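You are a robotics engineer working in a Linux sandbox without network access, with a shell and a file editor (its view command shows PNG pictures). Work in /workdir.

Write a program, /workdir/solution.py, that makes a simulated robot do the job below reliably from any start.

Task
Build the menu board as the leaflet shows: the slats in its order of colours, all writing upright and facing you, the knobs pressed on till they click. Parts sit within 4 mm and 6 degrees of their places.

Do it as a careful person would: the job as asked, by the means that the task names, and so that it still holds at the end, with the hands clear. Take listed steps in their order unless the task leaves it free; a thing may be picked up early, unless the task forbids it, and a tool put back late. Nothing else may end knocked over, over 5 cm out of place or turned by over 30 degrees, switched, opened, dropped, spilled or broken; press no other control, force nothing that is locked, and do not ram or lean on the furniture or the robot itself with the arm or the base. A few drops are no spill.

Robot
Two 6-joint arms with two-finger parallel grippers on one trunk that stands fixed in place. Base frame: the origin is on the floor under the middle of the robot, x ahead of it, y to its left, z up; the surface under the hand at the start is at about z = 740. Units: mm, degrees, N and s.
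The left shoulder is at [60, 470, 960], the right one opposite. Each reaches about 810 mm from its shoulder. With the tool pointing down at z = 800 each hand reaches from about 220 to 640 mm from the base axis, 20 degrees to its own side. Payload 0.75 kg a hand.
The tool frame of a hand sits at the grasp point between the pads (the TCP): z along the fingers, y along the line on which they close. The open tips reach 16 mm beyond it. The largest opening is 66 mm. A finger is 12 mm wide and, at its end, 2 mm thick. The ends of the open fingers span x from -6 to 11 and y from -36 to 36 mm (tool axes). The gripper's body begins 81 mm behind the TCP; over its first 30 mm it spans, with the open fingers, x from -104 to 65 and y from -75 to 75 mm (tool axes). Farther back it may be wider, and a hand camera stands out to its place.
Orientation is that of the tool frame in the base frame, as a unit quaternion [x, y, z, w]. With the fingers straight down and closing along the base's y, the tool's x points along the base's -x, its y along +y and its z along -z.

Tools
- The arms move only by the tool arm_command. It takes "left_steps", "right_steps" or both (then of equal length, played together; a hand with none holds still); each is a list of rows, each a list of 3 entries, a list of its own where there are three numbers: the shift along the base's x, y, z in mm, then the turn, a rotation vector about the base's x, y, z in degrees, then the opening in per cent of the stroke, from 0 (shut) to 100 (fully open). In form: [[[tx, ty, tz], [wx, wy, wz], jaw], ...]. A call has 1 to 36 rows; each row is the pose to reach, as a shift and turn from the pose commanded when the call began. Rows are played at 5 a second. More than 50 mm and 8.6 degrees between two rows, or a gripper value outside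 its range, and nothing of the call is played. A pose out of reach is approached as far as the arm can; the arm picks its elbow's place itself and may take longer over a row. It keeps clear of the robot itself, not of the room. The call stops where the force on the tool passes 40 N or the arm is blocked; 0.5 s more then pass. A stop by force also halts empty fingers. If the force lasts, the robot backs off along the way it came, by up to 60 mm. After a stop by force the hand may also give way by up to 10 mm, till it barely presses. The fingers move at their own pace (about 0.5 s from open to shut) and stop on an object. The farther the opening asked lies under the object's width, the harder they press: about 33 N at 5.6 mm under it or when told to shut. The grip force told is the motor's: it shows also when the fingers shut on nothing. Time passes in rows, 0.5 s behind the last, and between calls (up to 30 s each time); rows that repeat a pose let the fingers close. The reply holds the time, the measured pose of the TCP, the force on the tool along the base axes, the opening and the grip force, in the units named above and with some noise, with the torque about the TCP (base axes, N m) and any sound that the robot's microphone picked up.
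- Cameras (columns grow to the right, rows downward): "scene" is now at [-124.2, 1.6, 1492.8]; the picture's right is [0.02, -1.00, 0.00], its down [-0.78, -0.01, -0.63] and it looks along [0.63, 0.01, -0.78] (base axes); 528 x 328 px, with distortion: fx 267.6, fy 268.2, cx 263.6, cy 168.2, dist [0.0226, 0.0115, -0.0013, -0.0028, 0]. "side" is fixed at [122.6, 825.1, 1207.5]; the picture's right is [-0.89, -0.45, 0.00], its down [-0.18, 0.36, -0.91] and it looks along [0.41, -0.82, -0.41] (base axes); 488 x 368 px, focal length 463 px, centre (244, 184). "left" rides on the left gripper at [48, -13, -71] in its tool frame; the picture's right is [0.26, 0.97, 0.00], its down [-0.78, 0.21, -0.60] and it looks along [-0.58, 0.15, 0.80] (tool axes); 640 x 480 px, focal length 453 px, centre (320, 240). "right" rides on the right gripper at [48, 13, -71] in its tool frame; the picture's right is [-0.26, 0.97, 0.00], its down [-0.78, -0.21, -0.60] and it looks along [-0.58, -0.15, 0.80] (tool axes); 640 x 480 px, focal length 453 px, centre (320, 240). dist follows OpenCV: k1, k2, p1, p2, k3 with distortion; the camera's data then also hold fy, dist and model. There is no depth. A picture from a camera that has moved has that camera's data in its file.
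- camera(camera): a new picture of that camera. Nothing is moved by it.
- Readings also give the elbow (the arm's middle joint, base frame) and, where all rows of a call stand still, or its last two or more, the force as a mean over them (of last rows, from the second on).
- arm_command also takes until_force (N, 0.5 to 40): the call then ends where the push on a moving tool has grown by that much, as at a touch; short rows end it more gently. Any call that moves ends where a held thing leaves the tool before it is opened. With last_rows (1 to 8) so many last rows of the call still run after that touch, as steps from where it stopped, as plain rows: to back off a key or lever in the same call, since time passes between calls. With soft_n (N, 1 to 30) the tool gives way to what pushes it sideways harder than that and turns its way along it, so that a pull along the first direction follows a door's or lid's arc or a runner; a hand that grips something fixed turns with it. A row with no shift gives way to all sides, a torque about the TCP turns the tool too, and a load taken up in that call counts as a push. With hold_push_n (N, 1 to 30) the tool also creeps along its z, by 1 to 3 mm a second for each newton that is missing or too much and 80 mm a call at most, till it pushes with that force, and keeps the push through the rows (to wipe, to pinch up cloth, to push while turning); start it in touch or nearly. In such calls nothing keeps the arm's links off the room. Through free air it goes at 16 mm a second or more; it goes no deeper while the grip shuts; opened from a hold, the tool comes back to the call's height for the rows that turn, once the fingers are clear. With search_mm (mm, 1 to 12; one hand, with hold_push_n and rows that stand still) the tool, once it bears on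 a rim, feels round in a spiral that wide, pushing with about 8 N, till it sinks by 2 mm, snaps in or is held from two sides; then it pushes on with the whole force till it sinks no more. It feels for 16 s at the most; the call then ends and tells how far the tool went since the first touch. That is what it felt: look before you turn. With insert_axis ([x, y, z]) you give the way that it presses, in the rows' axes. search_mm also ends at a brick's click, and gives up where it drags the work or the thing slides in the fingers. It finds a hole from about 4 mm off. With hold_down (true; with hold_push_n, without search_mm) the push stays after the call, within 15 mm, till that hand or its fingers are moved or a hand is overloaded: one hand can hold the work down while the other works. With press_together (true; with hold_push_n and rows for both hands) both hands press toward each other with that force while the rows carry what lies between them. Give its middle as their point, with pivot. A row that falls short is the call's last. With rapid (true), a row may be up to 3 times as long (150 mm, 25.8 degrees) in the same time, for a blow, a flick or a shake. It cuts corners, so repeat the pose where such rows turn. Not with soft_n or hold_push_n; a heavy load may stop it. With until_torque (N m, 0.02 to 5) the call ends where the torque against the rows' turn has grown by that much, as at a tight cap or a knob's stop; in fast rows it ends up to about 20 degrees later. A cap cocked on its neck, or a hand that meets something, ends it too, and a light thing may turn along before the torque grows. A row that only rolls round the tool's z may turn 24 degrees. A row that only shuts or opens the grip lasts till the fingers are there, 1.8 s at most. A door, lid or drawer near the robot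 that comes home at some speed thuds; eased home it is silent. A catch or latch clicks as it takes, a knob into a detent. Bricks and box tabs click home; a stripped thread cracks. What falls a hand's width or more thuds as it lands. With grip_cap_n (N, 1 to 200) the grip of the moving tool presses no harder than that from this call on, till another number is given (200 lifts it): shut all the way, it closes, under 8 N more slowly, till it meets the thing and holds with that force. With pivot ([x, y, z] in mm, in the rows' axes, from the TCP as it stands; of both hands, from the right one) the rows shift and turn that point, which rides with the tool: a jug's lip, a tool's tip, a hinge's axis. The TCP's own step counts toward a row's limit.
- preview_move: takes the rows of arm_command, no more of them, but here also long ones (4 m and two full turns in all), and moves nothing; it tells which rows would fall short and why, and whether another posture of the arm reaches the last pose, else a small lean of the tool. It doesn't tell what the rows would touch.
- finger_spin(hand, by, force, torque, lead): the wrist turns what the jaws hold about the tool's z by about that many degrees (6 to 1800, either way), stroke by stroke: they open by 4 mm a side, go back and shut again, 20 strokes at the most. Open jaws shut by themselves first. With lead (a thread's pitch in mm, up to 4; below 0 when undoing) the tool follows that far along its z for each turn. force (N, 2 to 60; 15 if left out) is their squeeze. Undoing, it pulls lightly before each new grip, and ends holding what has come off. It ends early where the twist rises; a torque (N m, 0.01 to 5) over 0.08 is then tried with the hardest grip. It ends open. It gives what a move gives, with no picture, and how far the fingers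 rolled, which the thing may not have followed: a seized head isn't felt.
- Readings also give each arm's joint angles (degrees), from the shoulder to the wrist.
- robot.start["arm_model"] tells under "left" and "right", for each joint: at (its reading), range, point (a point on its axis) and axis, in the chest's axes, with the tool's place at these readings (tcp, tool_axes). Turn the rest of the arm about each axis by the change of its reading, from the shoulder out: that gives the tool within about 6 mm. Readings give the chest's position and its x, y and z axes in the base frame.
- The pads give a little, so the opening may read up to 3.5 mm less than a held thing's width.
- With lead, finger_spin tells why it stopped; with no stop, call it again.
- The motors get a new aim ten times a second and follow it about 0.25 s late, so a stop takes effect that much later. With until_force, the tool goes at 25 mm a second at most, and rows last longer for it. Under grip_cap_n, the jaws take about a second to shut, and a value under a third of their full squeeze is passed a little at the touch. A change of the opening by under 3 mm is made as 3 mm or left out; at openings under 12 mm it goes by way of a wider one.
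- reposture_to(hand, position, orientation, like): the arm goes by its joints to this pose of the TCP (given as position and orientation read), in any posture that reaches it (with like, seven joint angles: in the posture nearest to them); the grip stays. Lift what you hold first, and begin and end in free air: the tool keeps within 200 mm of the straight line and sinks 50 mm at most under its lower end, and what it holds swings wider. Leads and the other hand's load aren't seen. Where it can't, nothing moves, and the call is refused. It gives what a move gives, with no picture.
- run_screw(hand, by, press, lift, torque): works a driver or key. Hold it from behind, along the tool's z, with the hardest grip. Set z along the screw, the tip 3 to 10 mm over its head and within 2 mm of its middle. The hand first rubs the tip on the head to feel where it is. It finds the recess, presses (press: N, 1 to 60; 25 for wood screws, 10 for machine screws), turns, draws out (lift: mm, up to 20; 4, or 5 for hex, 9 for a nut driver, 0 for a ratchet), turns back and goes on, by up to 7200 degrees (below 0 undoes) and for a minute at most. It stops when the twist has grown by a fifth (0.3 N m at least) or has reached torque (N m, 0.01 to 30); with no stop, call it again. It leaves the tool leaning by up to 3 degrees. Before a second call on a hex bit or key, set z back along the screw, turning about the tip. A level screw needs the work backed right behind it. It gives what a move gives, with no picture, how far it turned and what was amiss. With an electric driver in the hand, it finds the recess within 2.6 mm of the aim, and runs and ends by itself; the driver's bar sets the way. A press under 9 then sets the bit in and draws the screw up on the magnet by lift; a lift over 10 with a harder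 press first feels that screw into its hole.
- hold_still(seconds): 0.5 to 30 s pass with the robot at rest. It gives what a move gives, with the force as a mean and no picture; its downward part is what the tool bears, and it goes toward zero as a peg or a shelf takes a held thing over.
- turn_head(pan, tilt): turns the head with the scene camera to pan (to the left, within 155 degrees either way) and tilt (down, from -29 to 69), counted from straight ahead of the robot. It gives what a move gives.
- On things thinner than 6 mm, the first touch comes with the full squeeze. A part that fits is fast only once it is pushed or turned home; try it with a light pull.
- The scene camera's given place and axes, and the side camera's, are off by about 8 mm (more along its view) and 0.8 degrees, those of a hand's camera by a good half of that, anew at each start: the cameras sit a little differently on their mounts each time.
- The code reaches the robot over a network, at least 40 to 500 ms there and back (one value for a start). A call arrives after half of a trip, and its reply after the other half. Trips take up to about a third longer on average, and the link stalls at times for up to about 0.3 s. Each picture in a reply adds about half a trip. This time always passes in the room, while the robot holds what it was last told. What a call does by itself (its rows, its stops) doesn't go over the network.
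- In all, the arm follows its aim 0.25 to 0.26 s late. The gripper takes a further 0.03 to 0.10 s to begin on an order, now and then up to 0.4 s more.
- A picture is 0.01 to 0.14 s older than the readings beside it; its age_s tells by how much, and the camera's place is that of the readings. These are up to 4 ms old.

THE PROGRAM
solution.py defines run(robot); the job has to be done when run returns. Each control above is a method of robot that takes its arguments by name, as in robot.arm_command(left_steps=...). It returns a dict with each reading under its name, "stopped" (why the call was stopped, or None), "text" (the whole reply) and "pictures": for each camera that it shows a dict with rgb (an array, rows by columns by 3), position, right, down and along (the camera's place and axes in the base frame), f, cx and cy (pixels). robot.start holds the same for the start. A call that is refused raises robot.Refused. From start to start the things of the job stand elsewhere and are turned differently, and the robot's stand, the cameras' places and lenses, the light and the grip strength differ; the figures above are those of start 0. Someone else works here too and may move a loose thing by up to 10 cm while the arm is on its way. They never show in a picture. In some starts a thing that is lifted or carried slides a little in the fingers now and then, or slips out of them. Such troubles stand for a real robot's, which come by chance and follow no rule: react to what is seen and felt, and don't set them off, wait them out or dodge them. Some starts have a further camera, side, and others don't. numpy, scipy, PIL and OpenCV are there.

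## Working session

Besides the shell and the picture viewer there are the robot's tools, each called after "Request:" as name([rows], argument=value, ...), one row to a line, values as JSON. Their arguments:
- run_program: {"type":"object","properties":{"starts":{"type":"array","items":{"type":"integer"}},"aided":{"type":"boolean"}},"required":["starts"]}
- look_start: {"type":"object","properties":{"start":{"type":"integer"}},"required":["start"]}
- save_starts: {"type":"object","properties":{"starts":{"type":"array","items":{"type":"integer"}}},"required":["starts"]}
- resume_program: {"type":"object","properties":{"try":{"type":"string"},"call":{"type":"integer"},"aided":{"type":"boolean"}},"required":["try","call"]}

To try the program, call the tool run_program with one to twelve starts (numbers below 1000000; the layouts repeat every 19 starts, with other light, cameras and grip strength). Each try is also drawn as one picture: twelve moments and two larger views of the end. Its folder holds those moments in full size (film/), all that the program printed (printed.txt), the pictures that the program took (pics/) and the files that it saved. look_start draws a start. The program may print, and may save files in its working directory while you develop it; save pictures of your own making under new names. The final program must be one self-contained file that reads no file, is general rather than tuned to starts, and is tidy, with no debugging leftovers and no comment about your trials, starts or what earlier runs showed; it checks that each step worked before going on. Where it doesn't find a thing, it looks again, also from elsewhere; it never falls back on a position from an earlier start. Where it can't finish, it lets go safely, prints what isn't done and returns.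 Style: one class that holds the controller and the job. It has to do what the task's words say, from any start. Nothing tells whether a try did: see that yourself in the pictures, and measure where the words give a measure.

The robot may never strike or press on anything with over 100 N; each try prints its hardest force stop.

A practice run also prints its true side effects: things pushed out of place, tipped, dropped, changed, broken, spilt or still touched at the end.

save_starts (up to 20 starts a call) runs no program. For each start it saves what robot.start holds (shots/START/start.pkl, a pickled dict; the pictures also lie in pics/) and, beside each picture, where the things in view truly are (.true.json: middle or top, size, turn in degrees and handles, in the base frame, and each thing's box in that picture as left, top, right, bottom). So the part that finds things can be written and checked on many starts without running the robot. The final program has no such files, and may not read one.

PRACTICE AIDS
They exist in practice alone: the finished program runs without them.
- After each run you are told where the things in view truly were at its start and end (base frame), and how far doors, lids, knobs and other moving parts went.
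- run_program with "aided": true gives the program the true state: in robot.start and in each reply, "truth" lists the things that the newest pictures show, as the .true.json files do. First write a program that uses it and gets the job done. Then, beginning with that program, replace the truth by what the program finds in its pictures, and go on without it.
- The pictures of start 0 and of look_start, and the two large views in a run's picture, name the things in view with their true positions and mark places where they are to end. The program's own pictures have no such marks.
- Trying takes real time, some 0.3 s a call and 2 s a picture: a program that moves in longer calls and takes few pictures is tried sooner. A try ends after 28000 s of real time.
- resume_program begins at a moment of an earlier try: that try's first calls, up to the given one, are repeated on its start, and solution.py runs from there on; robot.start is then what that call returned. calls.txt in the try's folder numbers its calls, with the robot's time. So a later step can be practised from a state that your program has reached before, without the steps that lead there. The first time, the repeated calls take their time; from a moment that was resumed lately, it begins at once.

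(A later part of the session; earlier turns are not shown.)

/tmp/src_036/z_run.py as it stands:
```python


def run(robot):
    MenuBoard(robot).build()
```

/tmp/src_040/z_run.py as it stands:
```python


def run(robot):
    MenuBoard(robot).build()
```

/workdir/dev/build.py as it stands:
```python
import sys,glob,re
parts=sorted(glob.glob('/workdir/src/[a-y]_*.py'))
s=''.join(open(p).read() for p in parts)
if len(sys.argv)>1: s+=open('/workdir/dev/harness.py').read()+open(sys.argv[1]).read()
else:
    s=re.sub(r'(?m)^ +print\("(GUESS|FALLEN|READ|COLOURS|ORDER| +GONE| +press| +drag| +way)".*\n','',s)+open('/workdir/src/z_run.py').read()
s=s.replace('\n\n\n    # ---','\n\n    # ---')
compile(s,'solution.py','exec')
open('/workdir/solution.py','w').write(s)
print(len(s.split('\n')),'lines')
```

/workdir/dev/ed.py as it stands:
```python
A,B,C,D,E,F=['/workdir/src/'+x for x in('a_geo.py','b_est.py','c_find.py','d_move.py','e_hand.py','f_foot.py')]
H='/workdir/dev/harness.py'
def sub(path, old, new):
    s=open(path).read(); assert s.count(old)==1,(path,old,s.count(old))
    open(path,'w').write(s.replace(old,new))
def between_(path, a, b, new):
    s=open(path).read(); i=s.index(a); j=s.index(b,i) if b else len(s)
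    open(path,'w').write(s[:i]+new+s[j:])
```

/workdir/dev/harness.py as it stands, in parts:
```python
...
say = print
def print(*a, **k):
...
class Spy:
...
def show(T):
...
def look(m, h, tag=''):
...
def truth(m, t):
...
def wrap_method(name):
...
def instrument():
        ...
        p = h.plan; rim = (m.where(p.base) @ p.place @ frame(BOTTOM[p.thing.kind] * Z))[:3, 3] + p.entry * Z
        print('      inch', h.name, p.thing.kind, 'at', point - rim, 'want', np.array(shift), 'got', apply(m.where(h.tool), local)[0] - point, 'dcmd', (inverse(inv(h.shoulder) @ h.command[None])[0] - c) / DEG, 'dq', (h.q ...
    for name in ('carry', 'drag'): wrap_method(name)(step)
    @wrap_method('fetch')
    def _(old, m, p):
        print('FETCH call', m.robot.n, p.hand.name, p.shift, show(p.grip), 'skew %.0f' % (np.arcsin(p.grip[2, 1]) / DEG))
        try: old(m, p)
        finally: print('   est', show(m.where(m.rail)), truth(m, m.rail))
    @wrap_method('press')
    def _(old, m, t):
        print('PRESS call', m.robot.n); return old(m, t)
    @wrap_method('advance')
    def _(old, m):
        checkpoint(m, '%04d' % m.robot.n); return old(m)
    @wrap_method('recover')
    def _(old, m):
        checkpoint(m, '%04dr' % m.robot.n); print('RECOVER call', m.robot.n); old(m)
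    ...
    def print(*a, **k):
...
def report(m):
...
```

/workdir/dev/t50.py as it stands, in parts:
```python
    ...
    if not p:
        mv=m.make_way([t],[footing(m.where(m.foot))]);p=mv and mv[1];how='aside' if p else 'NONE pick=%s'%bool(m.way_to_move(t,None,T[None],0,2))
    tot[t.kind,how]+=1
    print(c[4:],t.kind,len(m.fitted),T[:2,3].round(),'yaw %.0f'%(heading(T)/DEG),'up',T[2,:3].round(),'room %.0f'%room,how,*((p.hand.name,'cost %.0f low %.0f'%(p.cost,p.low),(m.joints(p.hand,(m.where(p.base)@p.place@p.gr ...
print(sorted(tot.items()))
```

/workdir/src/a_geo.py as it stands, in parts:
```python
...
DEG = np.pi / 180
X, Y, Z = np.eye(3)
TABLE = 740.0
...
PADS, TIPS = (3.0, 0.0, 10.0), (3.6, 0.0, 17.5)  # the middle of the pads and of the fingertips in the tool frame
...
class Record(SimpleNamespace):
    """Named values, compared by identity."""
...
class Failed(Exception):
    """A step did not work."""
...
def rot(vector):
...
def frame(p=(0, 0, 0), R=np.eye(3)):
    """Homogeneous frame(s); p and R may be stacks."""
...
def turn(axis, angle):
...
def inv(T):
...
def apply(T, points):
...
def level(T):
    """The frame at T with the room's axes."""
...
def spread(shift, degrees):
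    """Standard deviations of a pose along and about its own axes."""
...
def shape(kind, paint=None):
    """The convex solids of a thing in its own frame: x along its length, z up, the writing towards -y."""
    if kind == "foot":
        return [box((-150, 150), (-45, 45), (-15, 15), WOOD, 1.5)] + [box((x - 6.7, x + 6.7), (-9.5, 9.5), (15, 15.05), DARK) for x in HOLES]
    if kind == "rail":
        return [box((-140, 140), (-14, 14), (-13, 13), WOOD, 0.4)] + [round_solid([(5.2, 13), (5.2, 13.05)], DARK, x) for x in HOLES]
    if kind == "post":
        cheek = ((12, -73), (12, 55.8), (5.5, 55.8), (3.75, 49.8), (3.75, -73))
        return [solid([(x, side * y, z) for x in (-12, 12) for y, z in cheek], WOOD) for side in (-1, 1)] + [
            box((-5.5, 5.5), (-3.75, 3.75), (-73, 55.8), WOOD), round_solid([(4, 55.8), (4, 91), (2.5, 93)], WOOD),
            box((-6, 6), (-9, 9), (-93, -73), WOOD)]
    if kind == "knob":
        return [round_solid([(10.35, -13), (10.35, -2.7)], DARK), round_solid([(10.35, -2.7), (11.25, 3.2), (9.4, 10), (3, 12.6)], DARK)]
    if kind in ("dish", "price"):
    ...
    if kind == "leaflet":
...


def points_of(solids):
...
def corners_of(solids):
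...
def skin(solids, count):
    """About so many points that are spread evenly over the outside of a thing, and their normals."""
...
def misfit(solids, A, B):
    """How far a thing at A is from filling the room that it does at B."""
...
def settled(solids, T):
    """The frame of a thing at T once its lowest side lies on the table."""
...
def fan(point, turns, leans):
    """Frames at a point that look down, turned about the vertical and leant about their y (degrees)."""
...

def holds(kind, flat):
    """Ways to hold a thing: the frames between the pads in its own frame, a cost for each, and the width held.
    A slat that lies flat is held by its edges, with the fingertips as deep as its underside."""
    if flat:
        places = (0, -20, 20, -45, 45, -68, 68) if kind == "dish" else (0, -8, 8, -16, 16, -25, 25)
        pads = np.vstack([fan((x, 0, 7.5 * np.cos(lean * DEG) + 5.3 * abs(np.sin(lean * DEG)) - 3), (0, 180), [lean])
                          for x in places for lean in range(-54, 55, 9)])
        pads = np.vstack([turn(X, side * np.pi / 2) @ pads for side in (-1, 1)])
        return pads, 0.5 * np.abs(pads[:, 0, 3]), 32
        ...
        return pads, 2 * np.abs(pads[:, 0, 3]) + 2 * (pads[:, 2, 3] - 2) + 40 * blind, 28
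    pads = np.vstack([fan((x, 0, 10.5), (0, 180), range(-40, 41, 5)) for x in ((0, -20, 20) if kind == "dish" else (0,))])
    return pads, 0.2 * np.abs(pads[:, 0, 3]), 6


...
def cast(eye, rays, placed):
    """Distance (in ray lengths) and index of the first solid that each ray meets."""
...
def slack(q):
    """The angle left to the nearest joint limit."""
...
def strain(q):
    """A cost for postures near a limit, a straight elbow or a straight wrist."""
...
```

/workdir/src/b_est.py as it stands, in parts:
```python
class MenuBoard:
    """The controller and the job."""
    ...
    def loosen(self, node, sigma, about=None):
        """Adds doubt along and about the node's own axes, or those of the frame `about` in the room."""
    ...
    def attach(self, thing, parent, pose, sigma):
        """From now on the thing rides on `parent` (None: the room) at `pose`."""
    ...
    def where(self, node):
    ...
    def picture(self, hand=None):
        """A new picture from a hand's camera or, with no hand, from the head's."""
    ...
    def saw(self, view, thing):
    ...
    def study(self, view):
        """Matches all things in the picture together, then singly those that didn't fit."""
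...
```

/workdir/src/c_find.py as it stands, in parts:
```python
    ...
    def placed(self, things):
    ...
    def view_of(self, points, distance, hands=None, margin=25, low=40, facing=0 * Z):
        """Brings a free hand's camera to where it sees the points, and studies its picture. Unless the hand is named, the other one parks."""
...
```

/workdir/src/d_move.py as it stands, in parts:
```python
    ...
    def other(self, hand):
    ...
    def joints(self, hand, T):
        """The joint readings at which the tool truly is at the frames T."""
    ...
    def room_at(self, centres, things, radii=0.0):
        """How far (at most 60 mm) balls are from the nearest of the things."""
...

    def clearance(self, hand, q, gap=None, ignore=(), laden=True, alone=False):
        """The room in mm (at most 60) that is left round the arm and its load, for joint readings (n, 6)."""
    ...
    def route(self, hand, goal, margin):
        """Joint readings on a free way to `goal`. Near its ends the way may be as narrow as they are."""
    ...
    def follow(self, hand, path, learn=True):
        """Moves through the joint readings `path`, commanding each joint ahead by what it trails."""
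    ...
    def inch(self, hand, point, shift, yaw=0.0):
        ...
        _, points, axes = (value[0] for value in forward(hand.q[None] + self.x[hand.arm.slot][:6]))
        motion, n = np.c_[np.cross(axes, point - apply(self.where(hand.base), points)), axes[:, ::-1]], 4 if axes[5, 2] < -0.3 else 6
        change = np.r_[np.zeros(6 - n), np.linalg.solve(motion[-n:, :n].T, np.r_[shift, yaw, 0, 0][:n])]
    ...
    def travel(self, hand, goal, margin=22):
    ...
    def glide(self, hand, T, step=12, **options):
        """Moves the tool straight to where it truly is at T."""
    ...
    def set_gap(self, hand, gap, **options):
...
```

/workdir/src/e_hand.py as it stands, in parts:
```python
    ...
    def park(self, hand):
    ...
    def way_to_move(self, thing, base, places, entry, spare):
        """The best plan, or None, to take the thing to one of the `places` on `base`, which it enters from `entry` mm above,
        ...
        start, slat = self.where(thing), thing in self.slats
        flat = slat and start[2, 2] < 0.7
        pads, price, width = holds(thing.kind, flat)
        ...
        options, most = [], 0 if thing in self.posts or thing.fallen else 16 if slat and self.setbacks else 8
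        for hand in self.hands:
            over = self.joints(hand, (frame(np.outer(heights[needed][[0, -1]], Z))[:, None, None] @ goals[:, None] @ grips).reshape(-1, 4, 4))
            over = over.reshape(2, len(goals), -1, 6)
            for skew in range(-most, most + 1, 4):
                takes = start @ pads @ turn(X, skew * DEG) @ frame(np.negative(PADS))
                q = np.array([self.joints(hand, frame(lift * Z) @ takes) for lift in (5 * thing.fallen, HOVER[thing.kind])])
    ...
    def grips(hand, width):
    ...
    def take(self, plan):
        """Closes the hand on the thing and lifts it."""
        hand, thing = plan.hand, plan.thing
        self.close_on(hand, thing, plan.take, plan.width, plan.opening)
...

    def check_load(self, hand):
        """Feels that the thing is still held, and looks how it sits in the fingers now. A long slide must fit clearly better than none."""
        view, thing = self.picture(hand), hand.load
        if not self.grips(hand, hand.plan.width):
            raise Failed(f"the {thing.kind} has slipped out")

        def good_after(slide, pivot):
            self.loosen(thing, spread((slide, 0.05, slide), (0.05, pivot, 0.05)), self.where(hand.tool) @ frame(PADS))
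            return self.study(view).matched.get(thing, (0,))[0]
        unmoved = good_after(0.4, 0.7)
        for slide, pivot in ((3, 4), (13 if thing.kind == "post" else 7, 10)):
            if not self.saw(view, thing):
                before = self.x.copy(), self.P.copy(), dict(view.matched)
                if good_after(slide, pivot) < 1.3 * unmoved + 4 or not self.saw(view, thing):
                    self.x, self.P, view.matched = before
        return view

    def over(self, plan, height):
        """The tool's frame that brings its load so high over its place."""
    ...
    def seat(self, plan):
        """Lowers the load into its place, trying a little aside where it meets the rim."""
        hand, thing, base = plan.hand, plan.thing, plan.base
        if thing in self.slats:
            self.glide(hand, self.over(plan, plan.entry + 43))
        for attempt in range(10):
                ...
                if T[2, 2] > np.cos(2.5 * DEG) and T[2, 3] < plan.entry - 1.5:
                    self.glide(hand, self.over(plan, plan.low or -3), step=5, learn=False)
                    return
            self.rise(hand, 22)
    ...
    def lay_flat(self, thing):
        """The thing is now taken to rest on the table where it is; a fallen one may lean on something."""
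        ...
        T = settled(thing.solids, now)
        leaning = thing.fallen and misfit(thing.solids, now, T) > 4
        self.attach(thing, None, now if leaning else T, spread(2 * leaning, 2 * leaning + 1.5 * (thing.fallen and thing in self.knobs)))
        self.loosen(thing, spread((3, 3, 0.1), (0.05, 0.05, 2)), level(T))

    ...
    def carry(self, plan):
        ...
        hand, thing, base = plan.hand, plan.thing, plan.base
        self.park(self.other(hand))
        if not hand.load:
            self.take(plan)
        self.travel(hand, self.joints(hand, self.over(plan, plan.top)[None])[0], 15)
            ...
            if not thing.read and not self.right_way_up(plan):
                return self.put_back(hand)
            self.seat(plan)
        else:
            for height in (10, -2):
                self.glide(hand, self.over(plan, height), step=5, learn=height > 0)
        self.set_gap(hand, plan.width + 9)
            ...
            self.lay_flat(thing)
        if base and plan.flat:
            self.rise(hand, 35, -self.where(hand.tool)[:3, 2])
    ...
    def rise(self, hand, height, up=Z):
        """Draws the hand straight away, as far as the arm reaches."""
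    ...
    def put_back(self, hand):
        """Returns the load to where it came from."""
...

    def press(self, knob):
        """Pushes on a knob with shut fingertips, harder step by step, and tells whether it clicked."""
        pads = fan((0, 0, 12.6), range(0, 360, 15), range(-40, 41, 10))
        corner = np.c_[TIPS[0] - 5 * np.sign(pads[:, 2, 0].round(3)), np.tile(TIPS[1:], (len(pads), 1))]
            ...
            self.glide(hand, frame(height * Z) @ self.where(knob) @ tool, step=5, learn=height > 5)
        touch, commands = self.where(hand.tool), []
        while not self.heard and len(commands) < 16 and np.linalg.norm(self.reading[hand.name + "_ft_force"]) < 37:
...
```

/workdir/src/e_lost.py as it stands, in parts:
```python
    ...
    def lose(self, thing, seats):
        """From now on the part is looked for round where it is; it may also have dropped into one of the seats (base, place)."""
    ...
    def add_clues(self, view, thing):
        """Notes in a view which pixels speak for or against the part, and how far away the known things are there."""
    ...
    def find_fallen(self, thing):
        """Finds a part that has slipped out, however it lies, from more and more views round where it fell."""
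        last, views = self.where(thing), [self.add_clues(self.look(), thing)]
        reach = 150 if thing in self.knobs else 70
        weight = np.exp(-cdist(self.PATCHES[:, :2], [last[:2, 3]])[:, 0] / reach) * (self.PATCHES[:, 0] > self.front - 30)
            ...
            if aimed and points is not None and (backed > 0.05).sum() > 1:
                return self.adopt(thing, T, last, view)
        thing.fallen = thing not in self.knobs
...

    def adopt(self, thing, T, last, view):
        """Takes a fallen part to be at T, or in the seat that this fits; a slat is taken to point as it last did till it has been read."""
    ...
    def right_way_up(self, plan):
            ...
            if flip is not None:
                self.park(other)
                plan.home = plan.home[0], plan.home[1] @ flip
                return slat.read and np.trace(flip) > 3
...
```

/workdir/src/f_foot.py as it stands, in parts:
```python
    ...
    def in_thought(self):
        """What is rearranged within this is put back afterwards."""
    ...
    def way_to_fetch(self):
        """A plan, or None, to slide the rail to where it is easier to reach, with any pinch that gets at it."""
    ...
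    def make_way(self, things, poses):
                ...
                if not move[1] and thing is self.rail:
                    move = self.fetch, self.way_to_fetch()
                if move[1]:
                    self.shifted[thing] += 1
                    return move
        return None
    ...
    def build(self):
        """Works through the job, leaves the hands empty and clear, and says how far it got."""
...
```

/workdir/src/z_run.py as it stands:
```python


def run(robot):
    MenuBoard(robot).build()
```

```bash
cd /workdir/dev; python3 - <<'E'
exec(open('/workdir/dev/ed.py').read())
between_(A,'def holds(kind, flat):','    if kind == "rail":\n        pads = np.vstack([fan((x, 0, z)','''def holds(kind, flat):
    """Ways to hold a thing that is upright or lies flat: the frames between the pads in its own frame, a cost for each, and the width held."""
    if kind == "post":
        pads = np.vstack([fan((0, 0, z), (0, 90, 180, 270), range(-60 - 70 * flat, 61 + 70 * flat, 10)) for z in (26, 32) + (44, -10, -50) * flat])
        return pads, 20 * np.abs(pads[:, 0, 1]) + 2 * np.abs(pads[:, 2, 3] - 26).clip(0, 15), 24
    if kind == "knob":  # leant a little the other way, the camera would look along the knob, whose flank then mirrors the table
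        return fan((0, 0, 3), range(0, 360, 15), [*range(-130, 1, 10), *range(70, 131, 10)] if flat else range(-50, 1, 10)), 0, 22
''')
sub(A,'''    pads = np.vstack([fan((x, 0, 10.5), (0, 180)''','''    if flat:  # by its edges, with the fingertips as deep as its underside
        pads = np.vstack([fan((x, 0, 7.5 * np.cos(lean * DEG) + 5.3 * abs(np.sin(lean * DEG)) - 3), (0, 180), [lean]) for lean in range(-54, 55, 9)
                          for x in ((0, -20, 20, -45, 45, -68, 68) if kind == "dish" else (0, -8, 8, -16, 16, -25, 25))])
        pads = np.vstack([turn(X, side * np.pi / 2) @ pads for side in (-1, 1)])
        return pads, 0.5 * np.abs(pads[:, 0, 3]), 32
    pads = np.vstack([fan((x, 0, 10.5), (0, 180)''')
sub(E,'flat = slat and start[2, 2] < 0.7','flat = bool(start[2, 2] < 0.7)')
sub(E,'if base and plan.flat:','if base and plan.flat and thing in self.slats:')
sub(D,'4 if axes[5, 2] < -0.3 else 6','4 if axes[5, 2] < -0.45 else 6')
E
(timeout 500 python3 t50.py 3 40 dish price > /tmp/o1.txt 2>&1 &); timeout 500 python3 t50.py 2 40 post knob > /tmp/o2.txt 2>&1; sleep 20; grep -v direct /tmp/o1.txt; grep -v "direct" /tmp/o2.txt
```

```text
start51/ck_0477.pkl price 10 [497. -56.] yaw -44 up [-0. -1.  0.] room 23 NONE pick=False 0s
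start52/ck_0447.pkl price 10 [ 513. -131.] yaw -91 up [-0.  1.  0.] room 17 NONE pick=False 1s
start64/ck_0435.pkl dish 7 [528. 218.] yaw -32 up [-0.  1.  0.] room 0 aside left cost 32 low 9 [-36.  59.  52.  -3.  69.  54.] 1s
start51/ck_0331.pkl price 6 [465. -23.] yaw -91 up [-0. -1.  0.] room 19 NONE pick=False 2s
start52/ck_0191.pkl dish 3 [446. 215.] yaw -163 up [ 0.  1. -0.] room 1 NONE pick=True 19s
start60/ck_0374.pkl dish 7 [529. 260.] yaw -162 up [ 0.  1. -0.] room 11 aside left cost 32 low 9 [ -28.   54.   63.   -9.   61. -118.] 2s
start58/ck_0459.pkl price 8 [ 397. -180.] yaw -171 up [ 0.  1. -0.] room 0 NONE pick=False 1s
start64/ck_0184.pkl post 1 [489. -72.] yaw -12 up [ 0. -1.  0.] room 1 aside right cost 57 low 9 [ -0.  34. 102.  -2.  53.  -2.] 1s
start58/ck_0140.pkl post 0 [512. -41.] yaw 6 up [ 0.  1. -0.] room 42 aside left cost 96 low 9 [-45.  28. 119.  39.  21. 113.] 1s
start52/ck_0066.pkl post 0 [ 425. -285.] yaw -101 up [ 0. -1.  0.] room 0 aside right cost 88 low 9 [ 56.  30. 111.   6.  31. 148.] 4s
start55/ck_0158.pkl post 0 [ 360. -124.] yaw -86 up [-0. -1.  0.] room 0 aside right cost 43 low 9 [ 48.  64.  47.  28.  50. 119.] 1s
start55/ck_0241.pkl post 2 [ 321. -133.] yaw 100 up [-0. -1.  0.] room 2 NONE pick=False 1s
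start56/ck_0772.pkl knob 13 [ 330. -236.] yaw 114 up [ 0. -1.  0.] room 0 NONE pick=False 1s
start60/ck_0124.pkl post 0 [ 447. -275.] yaw -95 up [-0.  1.  0.] room 14 NONE pick=False 1s
start51/ck_0186.pkl post 2 [ 438. -203.] yaw 129 up [ 1.  0. -0.] room 0 NONE pick=False 1s
```

```bash
cd /workdir/dev; cat >> harness.py <<'E'
def drops(which, seed=0):
    """Lets go of parts on their way to the foot: which(m, thing) says whether."""
    rng = np.random.default_rng(seed)
    @wrap_method('travel')
    def _(old, m, h, goal, margin=22):
        t = h.load
        if not hasattr(m, 'dropped'): m.dropped = []
        if t and margin == 15 and h.plan.base is m.foot and t not in m.dropped and which(m, t):
            m.dropped.append(t); path = m.route(h, goal, margin); path = path[(len(path) - 1) % 3::3]; k = rng.integers(1, len(path) + 1)
            m.follow(h, path[:k]); say('@%d DROP %s at %s' % (m.robot.n, t.kind, m.where(t)[:3, 3].round()))
            m.set_gap(h, h.gap + 12); m.set_gap(h, 0); raise Failed('dropped on purpose')
        return old(m, h, goal, margin)
    @wrap_method('adopt')
    def _(old, m, t, *a):
        old(m, t, *a); T = m.where(t)
        print('ADOPT call', m.robot.n, t.kind, show(T), 'up', T[2, :3], 'on', t.parent and t.parent.kind, truth(m, t))
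E
cat > e13.py <<'E'
def run(robot):
    instrument();drops(lambda m,t: t in m.slats and len(m.fitted)<9);m=MenuBoard(Spy(robot));m.build();report(m)
E
cd ..; python3 dev/build.py dev/e13.py
```

```text
2101 lines
```

Request:
run_program(starts=[64], aided=true)

```text
start 64: the program ran to its end; ended at 891 s after 446 calls; force stops 0; side effects: none; picture: runs/041_start64/film.png
truly, at the start (base frame, mm): menu board foot middle [547.0, 38.0, 755.0], turned 65.0 degrees; grooved post middle [444.0, -302.0, 839.0], turned -89.0 degrees; grooved post middle [524.0, -301.0, 839.0], turned -89.0 degrees; grooved post middle [604.0, -300.0, 839.0], turned -89.0 degrees; dish slat middle [494.0, 315.0, 761.0], turned -84.0 degrees; dish slat middle [375.0, 304.0, 761.0], turned -84.0 degrees; dish slat middle [554.0, 321.0, 761.0], turned -84.0 degrees; dish slat middle [435.0, 310.0, 761.0], turned -84.0 degrees; price slat middle [466.0, -188.0, 761.0], turned -99.0 degrees; price slat middle [585.0, -207.0, 761.0], turned -99.0 degrees; price slat middle [407.0, -179.0, 761.0], turned -99.0 degrees; price slat middle [525.0, -198.0, 761.0], turned -99.0 degrees; top rail middle [296.0, 161.0, 753.0], turned -92.0 degrees; post knob middle [443.0, -419.0, 753.0], turned 178.0 degrees; post knob middle [360.0, -339.0, 753.0], turned 23.0 degrees; post knob middle [341.0, -404.0, 753.0], turned -64.0 degrees
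truly, at the end (base frame, mm): menu board foot middle [381.0, 22.0, 755.0], turned -90.0 degrees; grooved post middle [382.0, 146.0, 843.0], turned -90.0 degrees; grooved post middle [381.0, -23.0, 843.0], turned -92.0 degrees; grooved post middle [380.0, -102.0, 843.0], turned -90.0 degrees; dish slat middle [381.0, 62.0, 786.0], turned -90.0 degrees; dish slat middle [374.0, 304.0, 761.0], turned -84.0 degrees; dish slat middle [553.0, 322.0, 761.0], turned -84.0 degrees; dish slat middle [433.0, 310.0, 761.0], turned -84.0 degrees; price slat middle [454.0, -123.0, 743.0], turned -94.0 degrees; price slat middle [583.0, -207.0, 761.0], turned -99.0 degrees; price slat middle [405.0, -179.0, 761.0], turned -99.0 degrees; price slat middle [524.0, -198.0, 761.0], turned -99.0 degrees; top rail middle [451.0, 462.0, 753.0], turned -2.0 degrees; post knob middle [443.0, -419.0, 753.0], turned 178.0 degrees; post knob middle [360.0, -339.0, 753.0], turned 23.0 degrees; post knob middle [341.0, -404.0, 753.0], turned -64.0 degrees
@319 DROP dish at [407.  82. 968.]
@321 dropped on purpose
@397 DROP price at [ 425. -125.  963.]
@399 dropped on purpose
@415 no way to fit the price
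@421 no way to fit the price
@425 no way to fit the price
@431 no way to fit the price
@435 no way to fit the price
@441 no way to fit the price
@445 no way to fit the price
END fitted 4 pressed [] calls 445
```

```bash
cd /workdir; grep -n "READ\|FALLEN\|ADOPT\|FIT\|ASIDE\|Trouble\|feel\|SLID\|UNSEEN\|  est" runs/041_start64/log.txt | cut -c1-210 | tail -42; grep "inch left dish" runs/041_start64/log.txt | cut -c1-250; python3 dev/pp.py 041_start64 322 385 /tmp/a.png
```

```text
22:ASIDE rail call 65 t 164 left cost 5 low 9 grip [ 3.  0. 12.] yaw 180.0 tilt 180.0
23:   est [454.7 464.2 753. ] yaw -2.8 tilt 0.0 true [451. 462. 753.] yaw -2 tilt 0 | foot [548.1  35.6 755. ] yaw 64.3 tilt 0.1 true [547.  38. 755.] yaw 65 tilt 0
33:   est [405.7   5.2 755. ] yaw -15.0 tilt 0.0 true [406.   6. 755.] yaw -15 tilt 0 | foot [405.7   5.2 755. ] yaw -15.0 tilt 0.0 true [406.   6. 755.] yaw -15 tilt 0
39:   est [404.6  51.3 755. ] yaw -44.6 tilt 0.0 true [405.  52. 755.] yaw -44 tilt 0 | foot [404.6  51.3 755. ] yaw -44.6 tilt 0.0 true [405.  52. 755.] yaw -44 tilt 0
45:   est [418.7  34.6 755. ] yaw -59.0 tilt 0.0 true [419.  35. 755.] yaw -59 tilt 0 | foot [418.7  34.6 755. ] yaw -59.0 tilt 0.0 true [419.  35. 755.] yaw -59 tilt 0
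51:   est [380.3  20.3 755. ] yaw -90.7 tilt 0.0 true [381.  22. 755.] yaw -90 tilt 0 | foot [380.3  20.3 755. ] yaw -90.7 tilt 0.0 true [381.  22. 755.] yaw -90 tilt 0
54:FIT post call 192 t 440 right cost 12 low 0 grip [ 8.7  0.  31.7] yaw 180.0 tilt 140.0
67:   feel 222 True steps 10 [0. 0.] [-0.46  0.08 -3.47] [3.5, 3.4, 1.4]
68:   est [381.5 144.6 843.2] yaw -90.7 tilt 0.0 true [381. 145. 859.] yaw -90 tilt 1 | foot [380.   20.7 755.1] yaw -90.7 tilt 0.0 true [381.  22. 755.] yaw -90 tilt 0
70:FIT post call 234 t 514 right cost 3 low 0 grip [-1.2  0.  36.4] yaw -0.0 tilt 170.0
77:   feel 261 True steps 6 [0. 0.] [-0.2   0.04 -3.73] [4.0, 4.5, 0.4]
78:   est [379.6 -24.5 843.3] yaw -90.7 tilt 0.1 true [380. -24. 859.] yaw -90 tilt 0 | foot [380.1  20.6 755.3] yaw -90.7 tilt 0.1 true [381.  22. 755.] yaw -90 tilt 0
80:FIT post call 269 t 567 right cost 3 low 0 grip [ 6.2  0.  34.4] yaw 180.0 tilt 160.0
88:   feel 296 True steps 7 [0. 0.] [ 0.4  -0.28 -5.59] [2.9, 2.3, -0.6]
89:   est [ 378.8 -103.5  843.2] yaw -90.6 tilt 0.1 true [ 378. -104.  857.] yaw -90 tilt 2 | foot [380.2  20.6 755.4] yaw -90.6 tilt 0.1 true [381.  22. 755.] yaw -90 tilt 0
91:FIT dish call 304 t 618 left cost 22 low 32 grip [20.3  0.  20.9] yaw 180.0 tilt 165.0
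93:   est [406.5  82.1 968.6] yaw -91.3 tilt 2.7 true [493. 314. 803.] yaw -84 tilt 1 | foot [380.3  20.6 755.4] yaw -90.6 tilt 0.1 true [381.  22. 755.] yaw -90 tilt 0
94:Trouble: dropped on purpose
98:FALLEN dish [468.7  83.2 745.5] yaw 78.4 tilt 99.0 0.21 [0.19]
99:FALLEN dish [469.1  83.3 744.9] yaw -101.1 tilt 83.4 0.24 [0.19 0.32]
100:ADOPT call 333 dish [471.1  82.6 743. ] yaw -100.5 tilt 90.0 up [-0.  1.  0.] on None true [470.  84. 743.] yaw -100 tilt 90
101:READ dish [  nan -0.01   nan -0.03]
103:FIT dish call 337 t 687 left cost 69 low 56 grip [-9.2 11.   0. ] yaw 45.0 tilt 90.0
104:READ dish [0.94  nan 0.35  nan]
111:   feel 369 True steps 6 [0. 0.] [-0.09 -0.55 -4.5 ] [-2.1, 1.7, 1.8]
112:   est [380.6  60.  786.5] yaw -90.6 tilt 0.1 true [382.  61. 909.] yaw -91 tilt 0 | foot [380.2  20.6 755.4] yaw -90.6 tilt 0.1 true [381.  22. 755.] yaw -90 tilt 0
114:FIT price call 382 t 774 right cost 36 low 72 grip [ 3.   0.  20.5] yaw 180.0 tilt 180.0
116:   est [ 425.6 -123.4  963. ] yaw -94.2 tilt 0.4 true [ 465. -188.  801.] yaw -99 tilt 1 | foot [380.2  20.6 755.4] yaw -90.6 tilt 0.1 true [381.  22. 755.] yaw -90 tilt 0
117:Trouble: dropped on purpose
121:FALLEN price [ 451.5 -128.5  750.8] yaw 84.6 tilt 115.1 0.05 [0.21]
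122:FALLEN price [ 452.9 -125.1  744.2] yaw 85.5 tilt 89.3 0.12 [0.25 0.26]
123:ADOPT call 411 price [ 452.7 -122.3  739.1] yaw -94.3 tilt 89.7 up [0.02 1.   0.01] on None true [ 454. -123.  743.] yaw -94 tilt 90
124:READ price [ nan 0.94  nan 0.33]
126:Trouble: no way to fit the price
130:Trouble: no way to fit the price
134:Trouble: no way to fit the price
138:Trouble: no way to fit the price
142:Trouble: no way to fit the price
146:Trouble: no way to fit the price
150:Trouble: no way to fit the price
      inch left dish at [-0.33 -0.36  7.93] want [ 0.21  0.24 -2.2 ] got [-0.08 -0.09 -1.82] dcmd [ 0.03  0.29 -0.12  0.07  0.01  0.18] dq [-0.01  0.19 -0.04  0.09 -0.05  0.32] lag [-0.25 -0.57 -0.91 -0.18 -0.02  0.32] f [-3.9, 2.0, 1.4]
      inch left dish at [-0.4  -0.46  6.11] want [ 0.26  0.3  -2.2 ] got [ 0.87  0.56 -2.46] dcmd [ 0.59  0.29 -0.12  0.07  0.02  0.18] dq [ 0.1   0.21 -0.1   0.25 -0.15  0.15] lag [-0.21 -0.47 -0.99 -0.19  0.05  0.18] f [-3.9, 3.0, 1.4]
      inch left dish at [0.47 0.1  3.65] want [-0.3  -0.07 -2.2 ] got [ 0.6   0.35 -2.19] dcmd [-0.03  0.27 -0.08  0.07  0.    0.2 ] dq [ 0.08  0.29 -0.08 -0.   -0.02  0.3 ] lag [ 0.29 -0.39 -1.   -0.38  0.21  0.21] f [-4.0, 2.4, 0.9]
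      inch left dish at [1.06 0.45 1.46] want [-0.69 -0.3  -0.6 ] got [-0.48 -0.5  -2.12] dcmd [-0.63  0.07 -0.01  0.04  0.03  0.07] dq [-0.08  0.29 -0.15  0.06  0.    0.41] lag [ 0.18 -0.41 -1.   -0.31  0.23  0.11] f [-5.0, 4.4, 2.2]
      inch left dish at [ 0.58 -0.04 -0.67] want [-0.38  0.03 -2.2 ] got [-0.57 -0.71 -0.63] dcmd [-0.02  0.24 -0.02  0.07 -0.01  0.23] dq [-0.11  0.1  -0.09  0.02 -0.    0.27] lag [-0.37 -0.63 -0.87 -0.33  0.26 -0.23] f [-3.1, 2.3, 2.3]
      inch left dish at [ 0.01 -0.76 -1.29] want [-0.01  0.49 -2.2 ] got [-0.52  0.66 -3.21] dcmd [ 0.6   0.21  0.04  0.08 -0.01  0.26] dq [ 0.    0.36 -0.14  0.29  0.1   0.14] lag [-0.28 -0.49 -0.79 -0.28  0.26 -0.27] f [-2.1, 1.7, 1.8]
```

View /tmp/a.png

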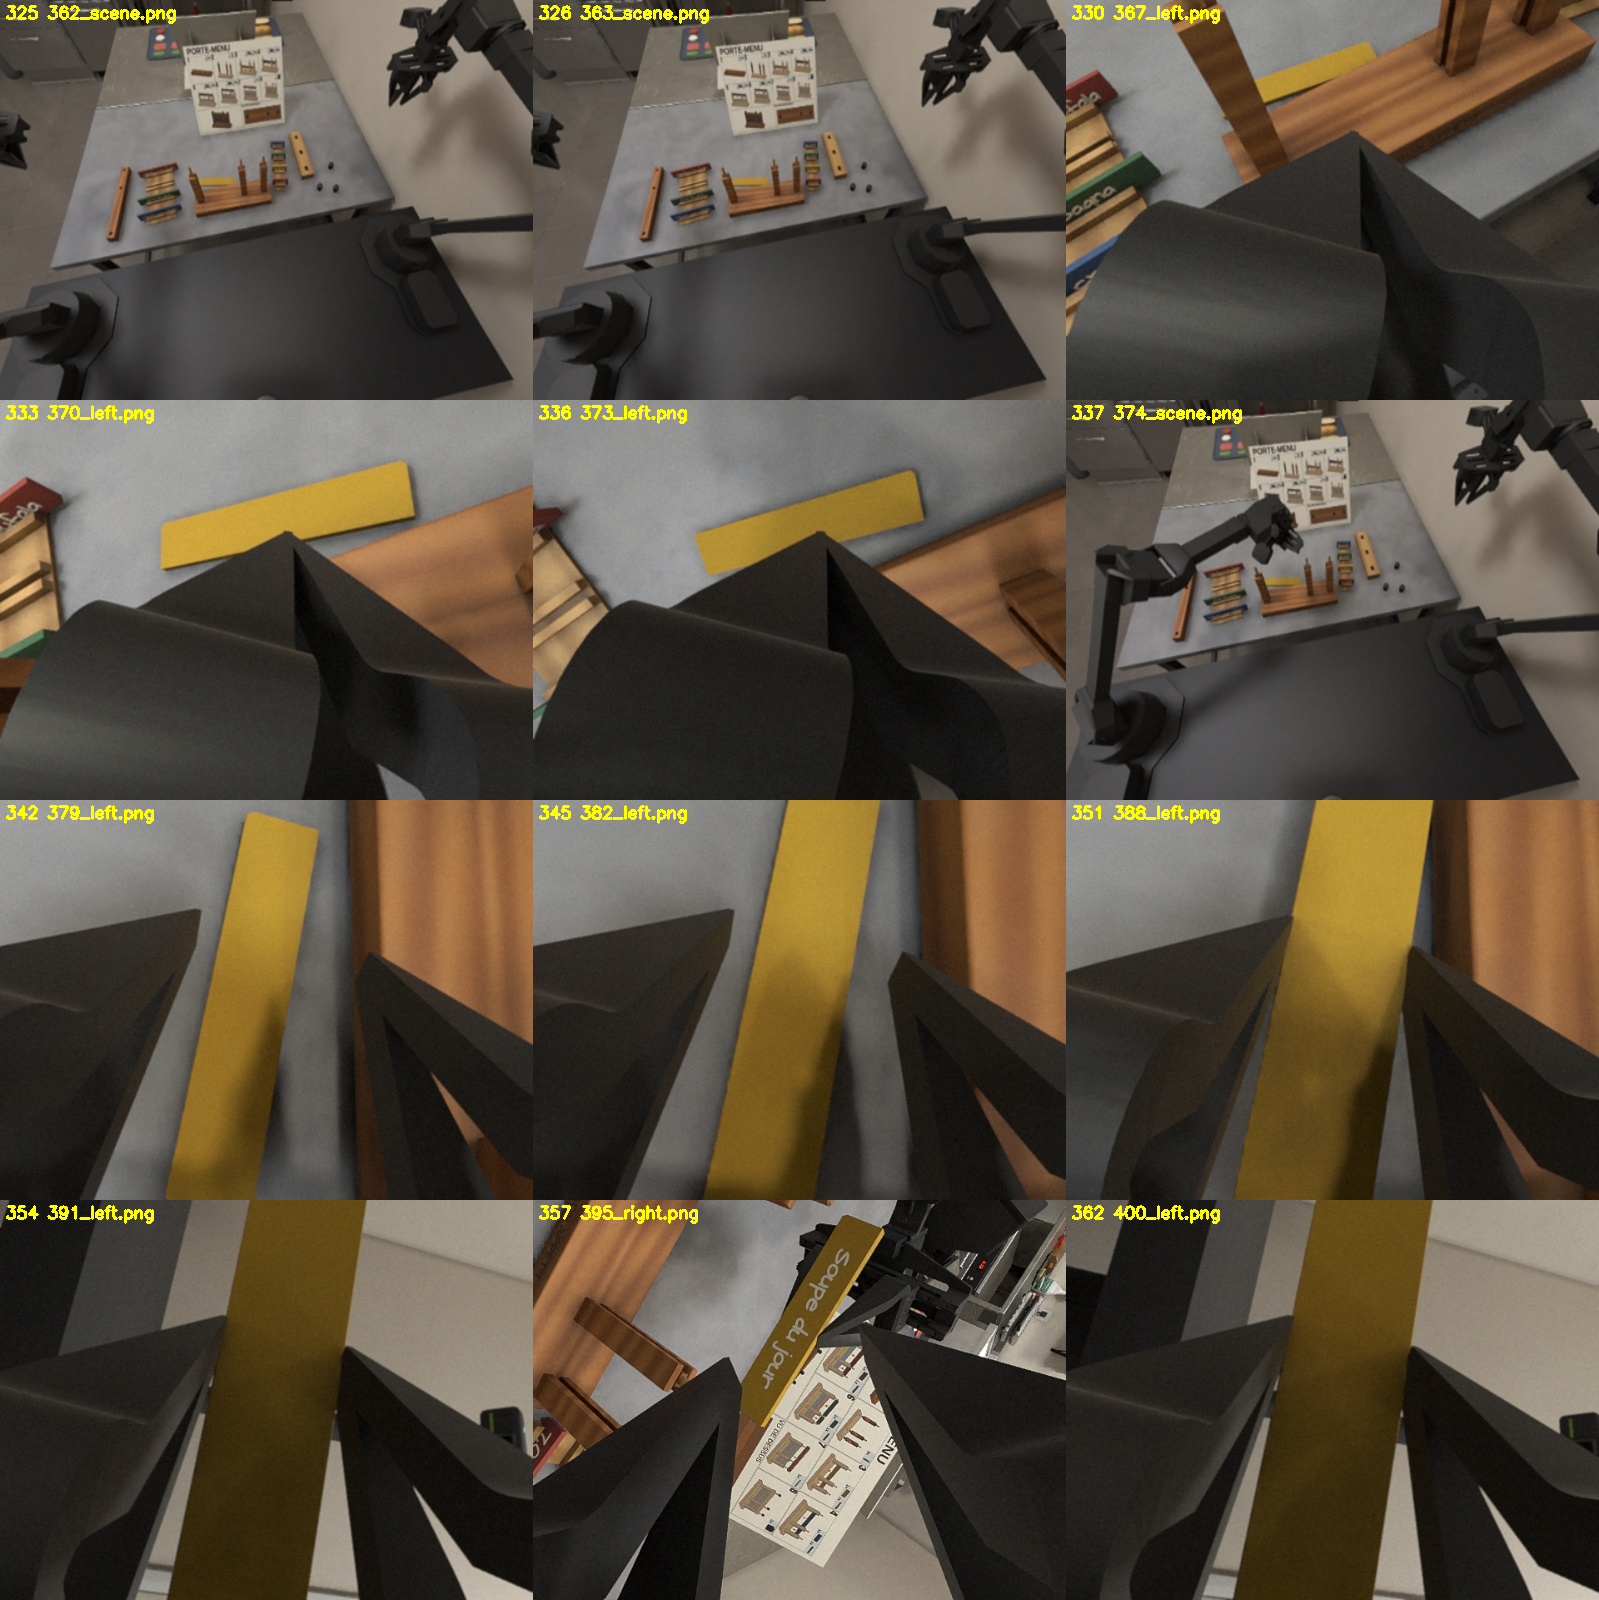

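```bash
cd /workdir/dev; python3 - <<'E'
exec(open('/workdir/dev/ed.py').read())
L='/workdir/src/e_lost.py'
open('/workdir/dev/ed.py','a').write("L='/workdir/src/e_lost.py'\n")
sub(A,'def holds(kind, flat):','''def pokes(point):
    """Tool frames that touch a point from above with the fingers shut, and for each the corner of the fingertips that does."""
    pads = fan(point, range(0, 360, 15), range(-40, 41, 10))
    corners = np.c_[TIPS[0] - 5 * np.sign(pads[:, 2, 0].round(3)), np.tile(TIPS[1:], (len(pads), 1))]
    return pads @ frame(-corners), corners


def holds(kind, flat):''')
between_(E,'        pads = fan((0, 0, 12.6)','        for hand in self.hands:\n            q = np.array([self.joints(hand, frame(height * Z) @ self.where(knob)','        (tools, corner), options = pokes(12.6 * Z), []\n')
between_(E,'''        self.park(self.other(hand))
        self.set_gap(hand, 0)
''','        touch, commands =','        self.touch(hand, knob, tool)\n')
sub(E,'    def press(self, knob):','''    def touch(self, hand, thing, tool):
        """Brings the shut fingertips down to just over a thing, with the tool at `tool` in the thing's frame."""
        self.park(self.other(hand))
        self.set_gap(hand, 0)
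        self.travel(hand, self.joints(hand, (frame(35 * Z) @ self.where(thing) @ tool)[None])[0], 15)
        self.look(hand)
        for height in (10, 1):
            self.glide(hand, frame(height * Z) @ self.where(thing) @ tool, step=5, learn=height > 5)

    def press(self, knob):''')
between_(E,'    def check_load(self, hand):','    def over(','''    def check_load(self, hand):
        """Feels that the thing is still held, and looks how it sits in the fingers now. A long slide must fit clearly better than none."""
        def good_after(slide, pivot):
            self.loosen(thing, spread((slide, 0.05, slide), (0.05, pivot, 0.05)), self.where(hand.tool) @ frame(PADS))
            return self.study(view).matched.get(thing, (0,))[0]
        for eye in hand.plan.eyes:
            view, thing = self.picture(eye), hand.load
            if not self.grips(hand, hand.plan.width):
                raise Failed(f"the {thing.kind} has slipped out")
            unmoved = good_after(0.4, 0.7)
            for slide, pivot in ((3, 4), (13 if thing.kind == "post" else 7, 10)):
                if not self.saw(view, thing):
                    before = self.x.copy(), self.P.copy(), dict(view.matched)
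                    if good_after(slide, pivot) < 1.3 * unmoved + 4 or not self.saw(view, thing):
                        self.x, self.P, view.matched = before
        return view

''')
sub(E,'''                    self.glide(hand, self.over(plan, plan.low or -3), step=5, learn=False)
''','''                    self.park(self.other(hand))
                    self.glide(hand, self.over(plan, plan.low or -3), step=5, learn=False)
''')
sub(E,'''        hand, thing, base = plan.hand, plan.thing, plan.base
        self.park(self.other(hand))
        if not hand.load:''','''        hand, thing, base, plan.eyes = plan.hand, plan.thing, plan.base, [plan.hand]
        self.park(self.other(hand))
        if not hand.load:''')
sub(E,'''                return self.put_back(hand)
            self.seat(plan)
''','''                return self.put_back(hand)
            if plan.flat:
                self.watch(plan)
            self.seat(plan)
''')
between_(E,'        leaning = thing.fallen and','        self.loosen(thing, spread((3, 3, 0.1), (0.05, 0.05, 2)), level(T))','''        leaning = thing.fallen and misfit(thing.solids, now, T) > 3.5 and self.room_round(thing, T[None])[0] < 1
        self.attach(thing, None, now if leaning else T, spread(2, 4) if leaning else spread(0, 1.5 * (thing.fallen and thing in self.knobs)))
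''')
sub(D,'    def clearance(self,','''    def room_round(self, thing, frames):
        """How far the thing would be from all others at each of these frames."""
        points = apply(frames, np.vstack([points_of(thing.solids), skin(thing.solids, 200)[0]]))
        return self.room_at(points.reshape(-1, 3), [other for other in self.things if other is not thing]).reshape(points.shape[:-1]).min(-1)

    def clearance(self,''')
sub(L,'''        last, views = self.where(thing), [self.add_clues(self.look(), thing)]
''','''        for hand in self.hands:
            self.park(hand)
            self.set_gap(hand, 66)
        last, views = self.where(thing), [self.add_clues(self.look(), thing)]
''')
sub(L,'self.adopt(thing, T, last, view)','self.adopt(thing, T, last)')
between_(L,'    def adopt(','    FLIPS =','''    def adopt(self, thing, T, last):
        """Takes a fallen part to be at T, or in the seat that this fits; a slat is taken to point as it last did till it has been read."""
        self.things.append(thing)
        for base, place in thing.seats:
            place = place @ frame((inv(self.where(base) @ place) @ T)[0, 3] * X * (thing in self.slats and base is not self.foot))
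            if misfit(thing.solids, T, self.where(base) @ place) < 6:
                thing.fallen = False
                return self.attach(thing, base, place, spread((2, 0.5, 2), 0.5))
        thing.read = thing not in self.slats
        self.attach(thing, None, max(T @ self.FLIPS[:1 if thing.read else 4], key=lambda T: 3 * T[:3, 0] @ last[:3, 0] + T[2, 2]), spread(0, 0))
        self.lay_flat(thing)

''')
sub(L,'''                self.park(other)
''','')
open(L,'a').write('''
    def watch(self, plan):
        """Has the other hand look on while a part goes in that was picked up lying, since its own hand's camera then looks past the seat."""
        lowest = apply(self.where(plan.base) @ plan.place, corners_of(plan.thing.solids)[::2]) + plan.entry * Z
        self.view_of(np.vstack([lowest, lowest + 40 * Z]), 180, [self.other(plan.hand)], low=20)
        plan.eyes.append(self.other(plan.hand))

    def way_to_rake(self, thing):
        """A plan, or None, to draw a fallen part with a fingertip to where there is room to pick it up."""
        start, lengths = self.where(thing), np.arange(0, 161, 8)
        shifts = lengths[:, None, None] * (rot(np.outer(np.arange(0, 360, 15) * DEG, Z)) @ X)
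        ends = start[:3, 3] + shifts
        room = self.room_round(thing, frame(shifts) @ start)
        free = (np.minimum.accumulate(room) > min(room[0, 0] - 1.5, 3)) & (ends[..., 0] > self.front + 25) & (np.abs(ends[..., 1]) < 480)
        overhead = self.room_at((ends * (1, 1, 0) + (TABLE + 100) * Z).reshape(-1, 3), self.things, 35).reshape(room.shape)
        cost = np.where(free & (lengths[:, None] >= 24), lengths[:, None] / 10 - np.minimum(room, 35) - overhead / 3, np.inf).ravel()
        cost += self.random.uniform(0, 3 * self.shifted[thing], len(cost))
        shifts, above, plans = shifts.reshape(-1, 3), start[:3, 3] + 300 * Z, []
        tools = pokes(above - Z * cast(above, -Z[None], self.placed([thing]))[0])[0]
        while np.isfinite(cost).any():
            shift = shifts[cost.argmin()]
            cost[np.linalg.norm(shifts - shift, axis=1) < 25] = np.inf
            end = settled(thing.solids, frame(shift) @ start)
            shift, options = (end - start)[:3, 3], []
            for hand in self.hands:
                q = np.array([self.joints(hand, frame(p) @ tools) for p in (35 * Z, 0 * Z, shift * (0.5, 0.5, 0), shift + 2 * Z, shift + 40 * Z)])
                free = np.flatnonzero(slack(q).min(0) > 2 * DEG)
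                room = self.clearance(hand, q[:, free].reshape(-1, 6), 0, [thing], alone=True).reshape(5, -1).min(0) if len(free) else free
                options += [(strain(q[:, i]).mean() + 50 * tools[i, 2, 2], hand, tools[i]) for i in free[room > 4]]
            if options:
                _, hand, tool = min(options, key=lambda option: option[0])
                plans.append(Record(thing=thing, hand=hand, tool=inv(start) @ tool, shift=shift))
                with self.in_thought():
                    self.attach(thing, None, end, spread(0, 0))
                    if self.way_to_move(thing, None, end[None], 0, 4):
                        return plans[-1]
        return plans[0] if plans else None

    def rake(self, plan):
        """Draws a fallen part along under the lightly pressing fingertips; it is then looked for anew."""
        hand, thing, start = plan.hand, plan.thing, plan.thing.pose
        self.touch(hand, thing, plan.tool)
        shifts = np.vstack([np.linspace(0 * Z, -5 * Z, 3), np.linspace(0 * Z, plan.shift, int(np.linalg.norm(plan.shift) / 6) + 2) - 5 * Z])
        self.follow(hand, self.joints(hand, frame(shifts) @ self.where(thing) @ plan.tool), learn=False)
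        self.attach(thing, None, frame(plan.shift) @ self.where(thing), spread(0, 0))
        self.rise(hand, 45)
        self.lose(thing, [])
''')
sub(L,'hand, thing, start = plan.hand, plan.thing, plan.thing.pose','hand, thing = plan.hand, plan.thing')
sub(F,'''                    move = self.fetch, self.way_to_fetch()
''','''                    move = self.fetch, self.way_to_fetch()
                if not move[1] and thing.fallen:
                    move = self.rake, self.way_to_rake(thing)
''')
sub(H,'''    @wrap_method('press')''','''    @wrap_method('rake')
    def _(old, m, p):
        print('RAKE call', m.robot.n, p.hand.name, p.shift, show(m.where(p.thing) @ p.tool), 'from', show(m.where(p.thing))); old(m, p)
    @wrap_method('press')''')
s=open('t50.py').read()
s=s.replace("how='aside' if p else","how=mv[0].__name__ if p else").replace("if p else ()),","if p and how!='rake' else (p.shift,) if p else ()),")
open('t50.py','w').write(s)
E
(timeout 500 python3 t50.py 3 40 dish price > /tmp/o1.txt 2>&1 &); timeout 500 python3 t50.py 2 40 post knob > /tmp/o2.txt 2>&1; sleep 20; grep -v "direct\|carry" /tmp/o1.txt; grep -v "direct\|carry" /tmp/o2.txt; tail -n1 /tmp/o1.txt /tmp/o2.txt; ls ../runs/041_start64/ck*
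```

```text
<string>:1633: RuntimeWarning: invalid value encountered in multiply
<string>:207: RuntimeWarning: invalid value encountered in matmul
start51/ck_0477.pkl price 10 [497. -56.] yaw -44 up [-0. -1.  0.] room 23 NONE pick=False 1s
start52/ck_0447.pkl price 10 [ 513. -131.] yaw -91 up [-0.  1.  0.] room 17 NONE pick=False 2s
start51/ck_0331.pkl price 6 [465. -23.] yaw -91 up [-0. -1.  0.] room 19 NONE pick=False 2s
start52/ck_0191.pkl dish 3 [446. 215.] yaw -163 up [ 0.  1. -0.] room 1 NONE pick=True 19s
start58/ck_0459.pkl price 8 [ 397. -180.] yaw -171 up [ 0.  1. -0.] room 0 NONE pick=False 2s
<string>:1633: RuntimeWarning: invalid value encountered in multiply
<string>:207: RuntimeWarning: invalid value encountered in matmul
start55/ck_0241.pkl post 2 [ 321. -133.] yaw 100 up [-0. -1.  0.] room 2 NONE pick=False 2s
start56/ck_0772.pkl knob 13 [ 330. -236.] yaw 114 up [ 0. -1.  0.] room 0 rake [-62.35  36.     0.  ] 2s
start60/ck_0124.pkl post 0 [ 447. -275.] yaw -95 up [-0.  1.  0.] room 14 NONE pick=False 2s
start51/ck_0186.pkl post 2 [ 438. -203.] yaw 129 up [ 1.  0. -0.] room 0 NONE pick=False 2s
==> /tmp/o1.txt <==
start59/ck_0409.pkl price 6 [ 478. -135.] yaw -96 up [-0. -1.  0.] room 60 direct right cost 60 low 66 [  82.   53.  106. -111.   82. -111.] 2s

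==> /tmp/o2.txt <==
[(('knob', 'direct'), 16), (('knob', 'rake'), 1), (('post', 'NONE pick=False'), 3), (('post', 'carry'), 4), (('post', 'direct'), 16)]
../runs/041_start64/ck_0000.pkl
../runs/041_start64/ck_0064.pkl
../runs/041_start64/ck_0087.pkl
../runs/041_start64/ck_0123.pkl
../runs/041_start64/ck_0146.pkl
../runs/041_start64/ck_0168.pkl
../runs/041_start64/ck_0191.pkl
../runs/041_start64/ck_0227.pkl
../runs/041_start64/ck_0233.pkl
../runs/041_start64/ck_0266.pkl
../runs/041_start64/ck_0268.pkl
../runs/041_start64/ck_0301.pkl
../runs/041_start64/ck_0303.pkl
../runs/041_start64/ck_0321r.pkl
../runs/041_start64/ck_0336.pkl
../runs/041_start64/ck_0375.pkl
../runs/041_start64/ck_0381.pkl
../runs/041_start64/ck_0399r.pkl
../runs/041_start64/ck_0414.pkl
../runs/041_start64/ck_0415r.pkl
../runs/041_start64/ck_0420.pkl
../runs/041_start64/ck_0421r.pkl
../runs/041_start64/ck_0424.pkl
../runs/041_start64/ck_0425r.pkl
../runs/041_start64/ck_0430.pkl
../runs/041_start64/ck_0431r.pkl
../runs/041_start64/ck_0434.pkl
../runs/041_start64/ck_0435r.pkl
../runs/041_start64/ck_0440.pkl
../runs/041_start64/ck_0441r.pkl
../runs/041_start64/ck_0444.pkl
../runs/041_start64/ck_end.pkl
```

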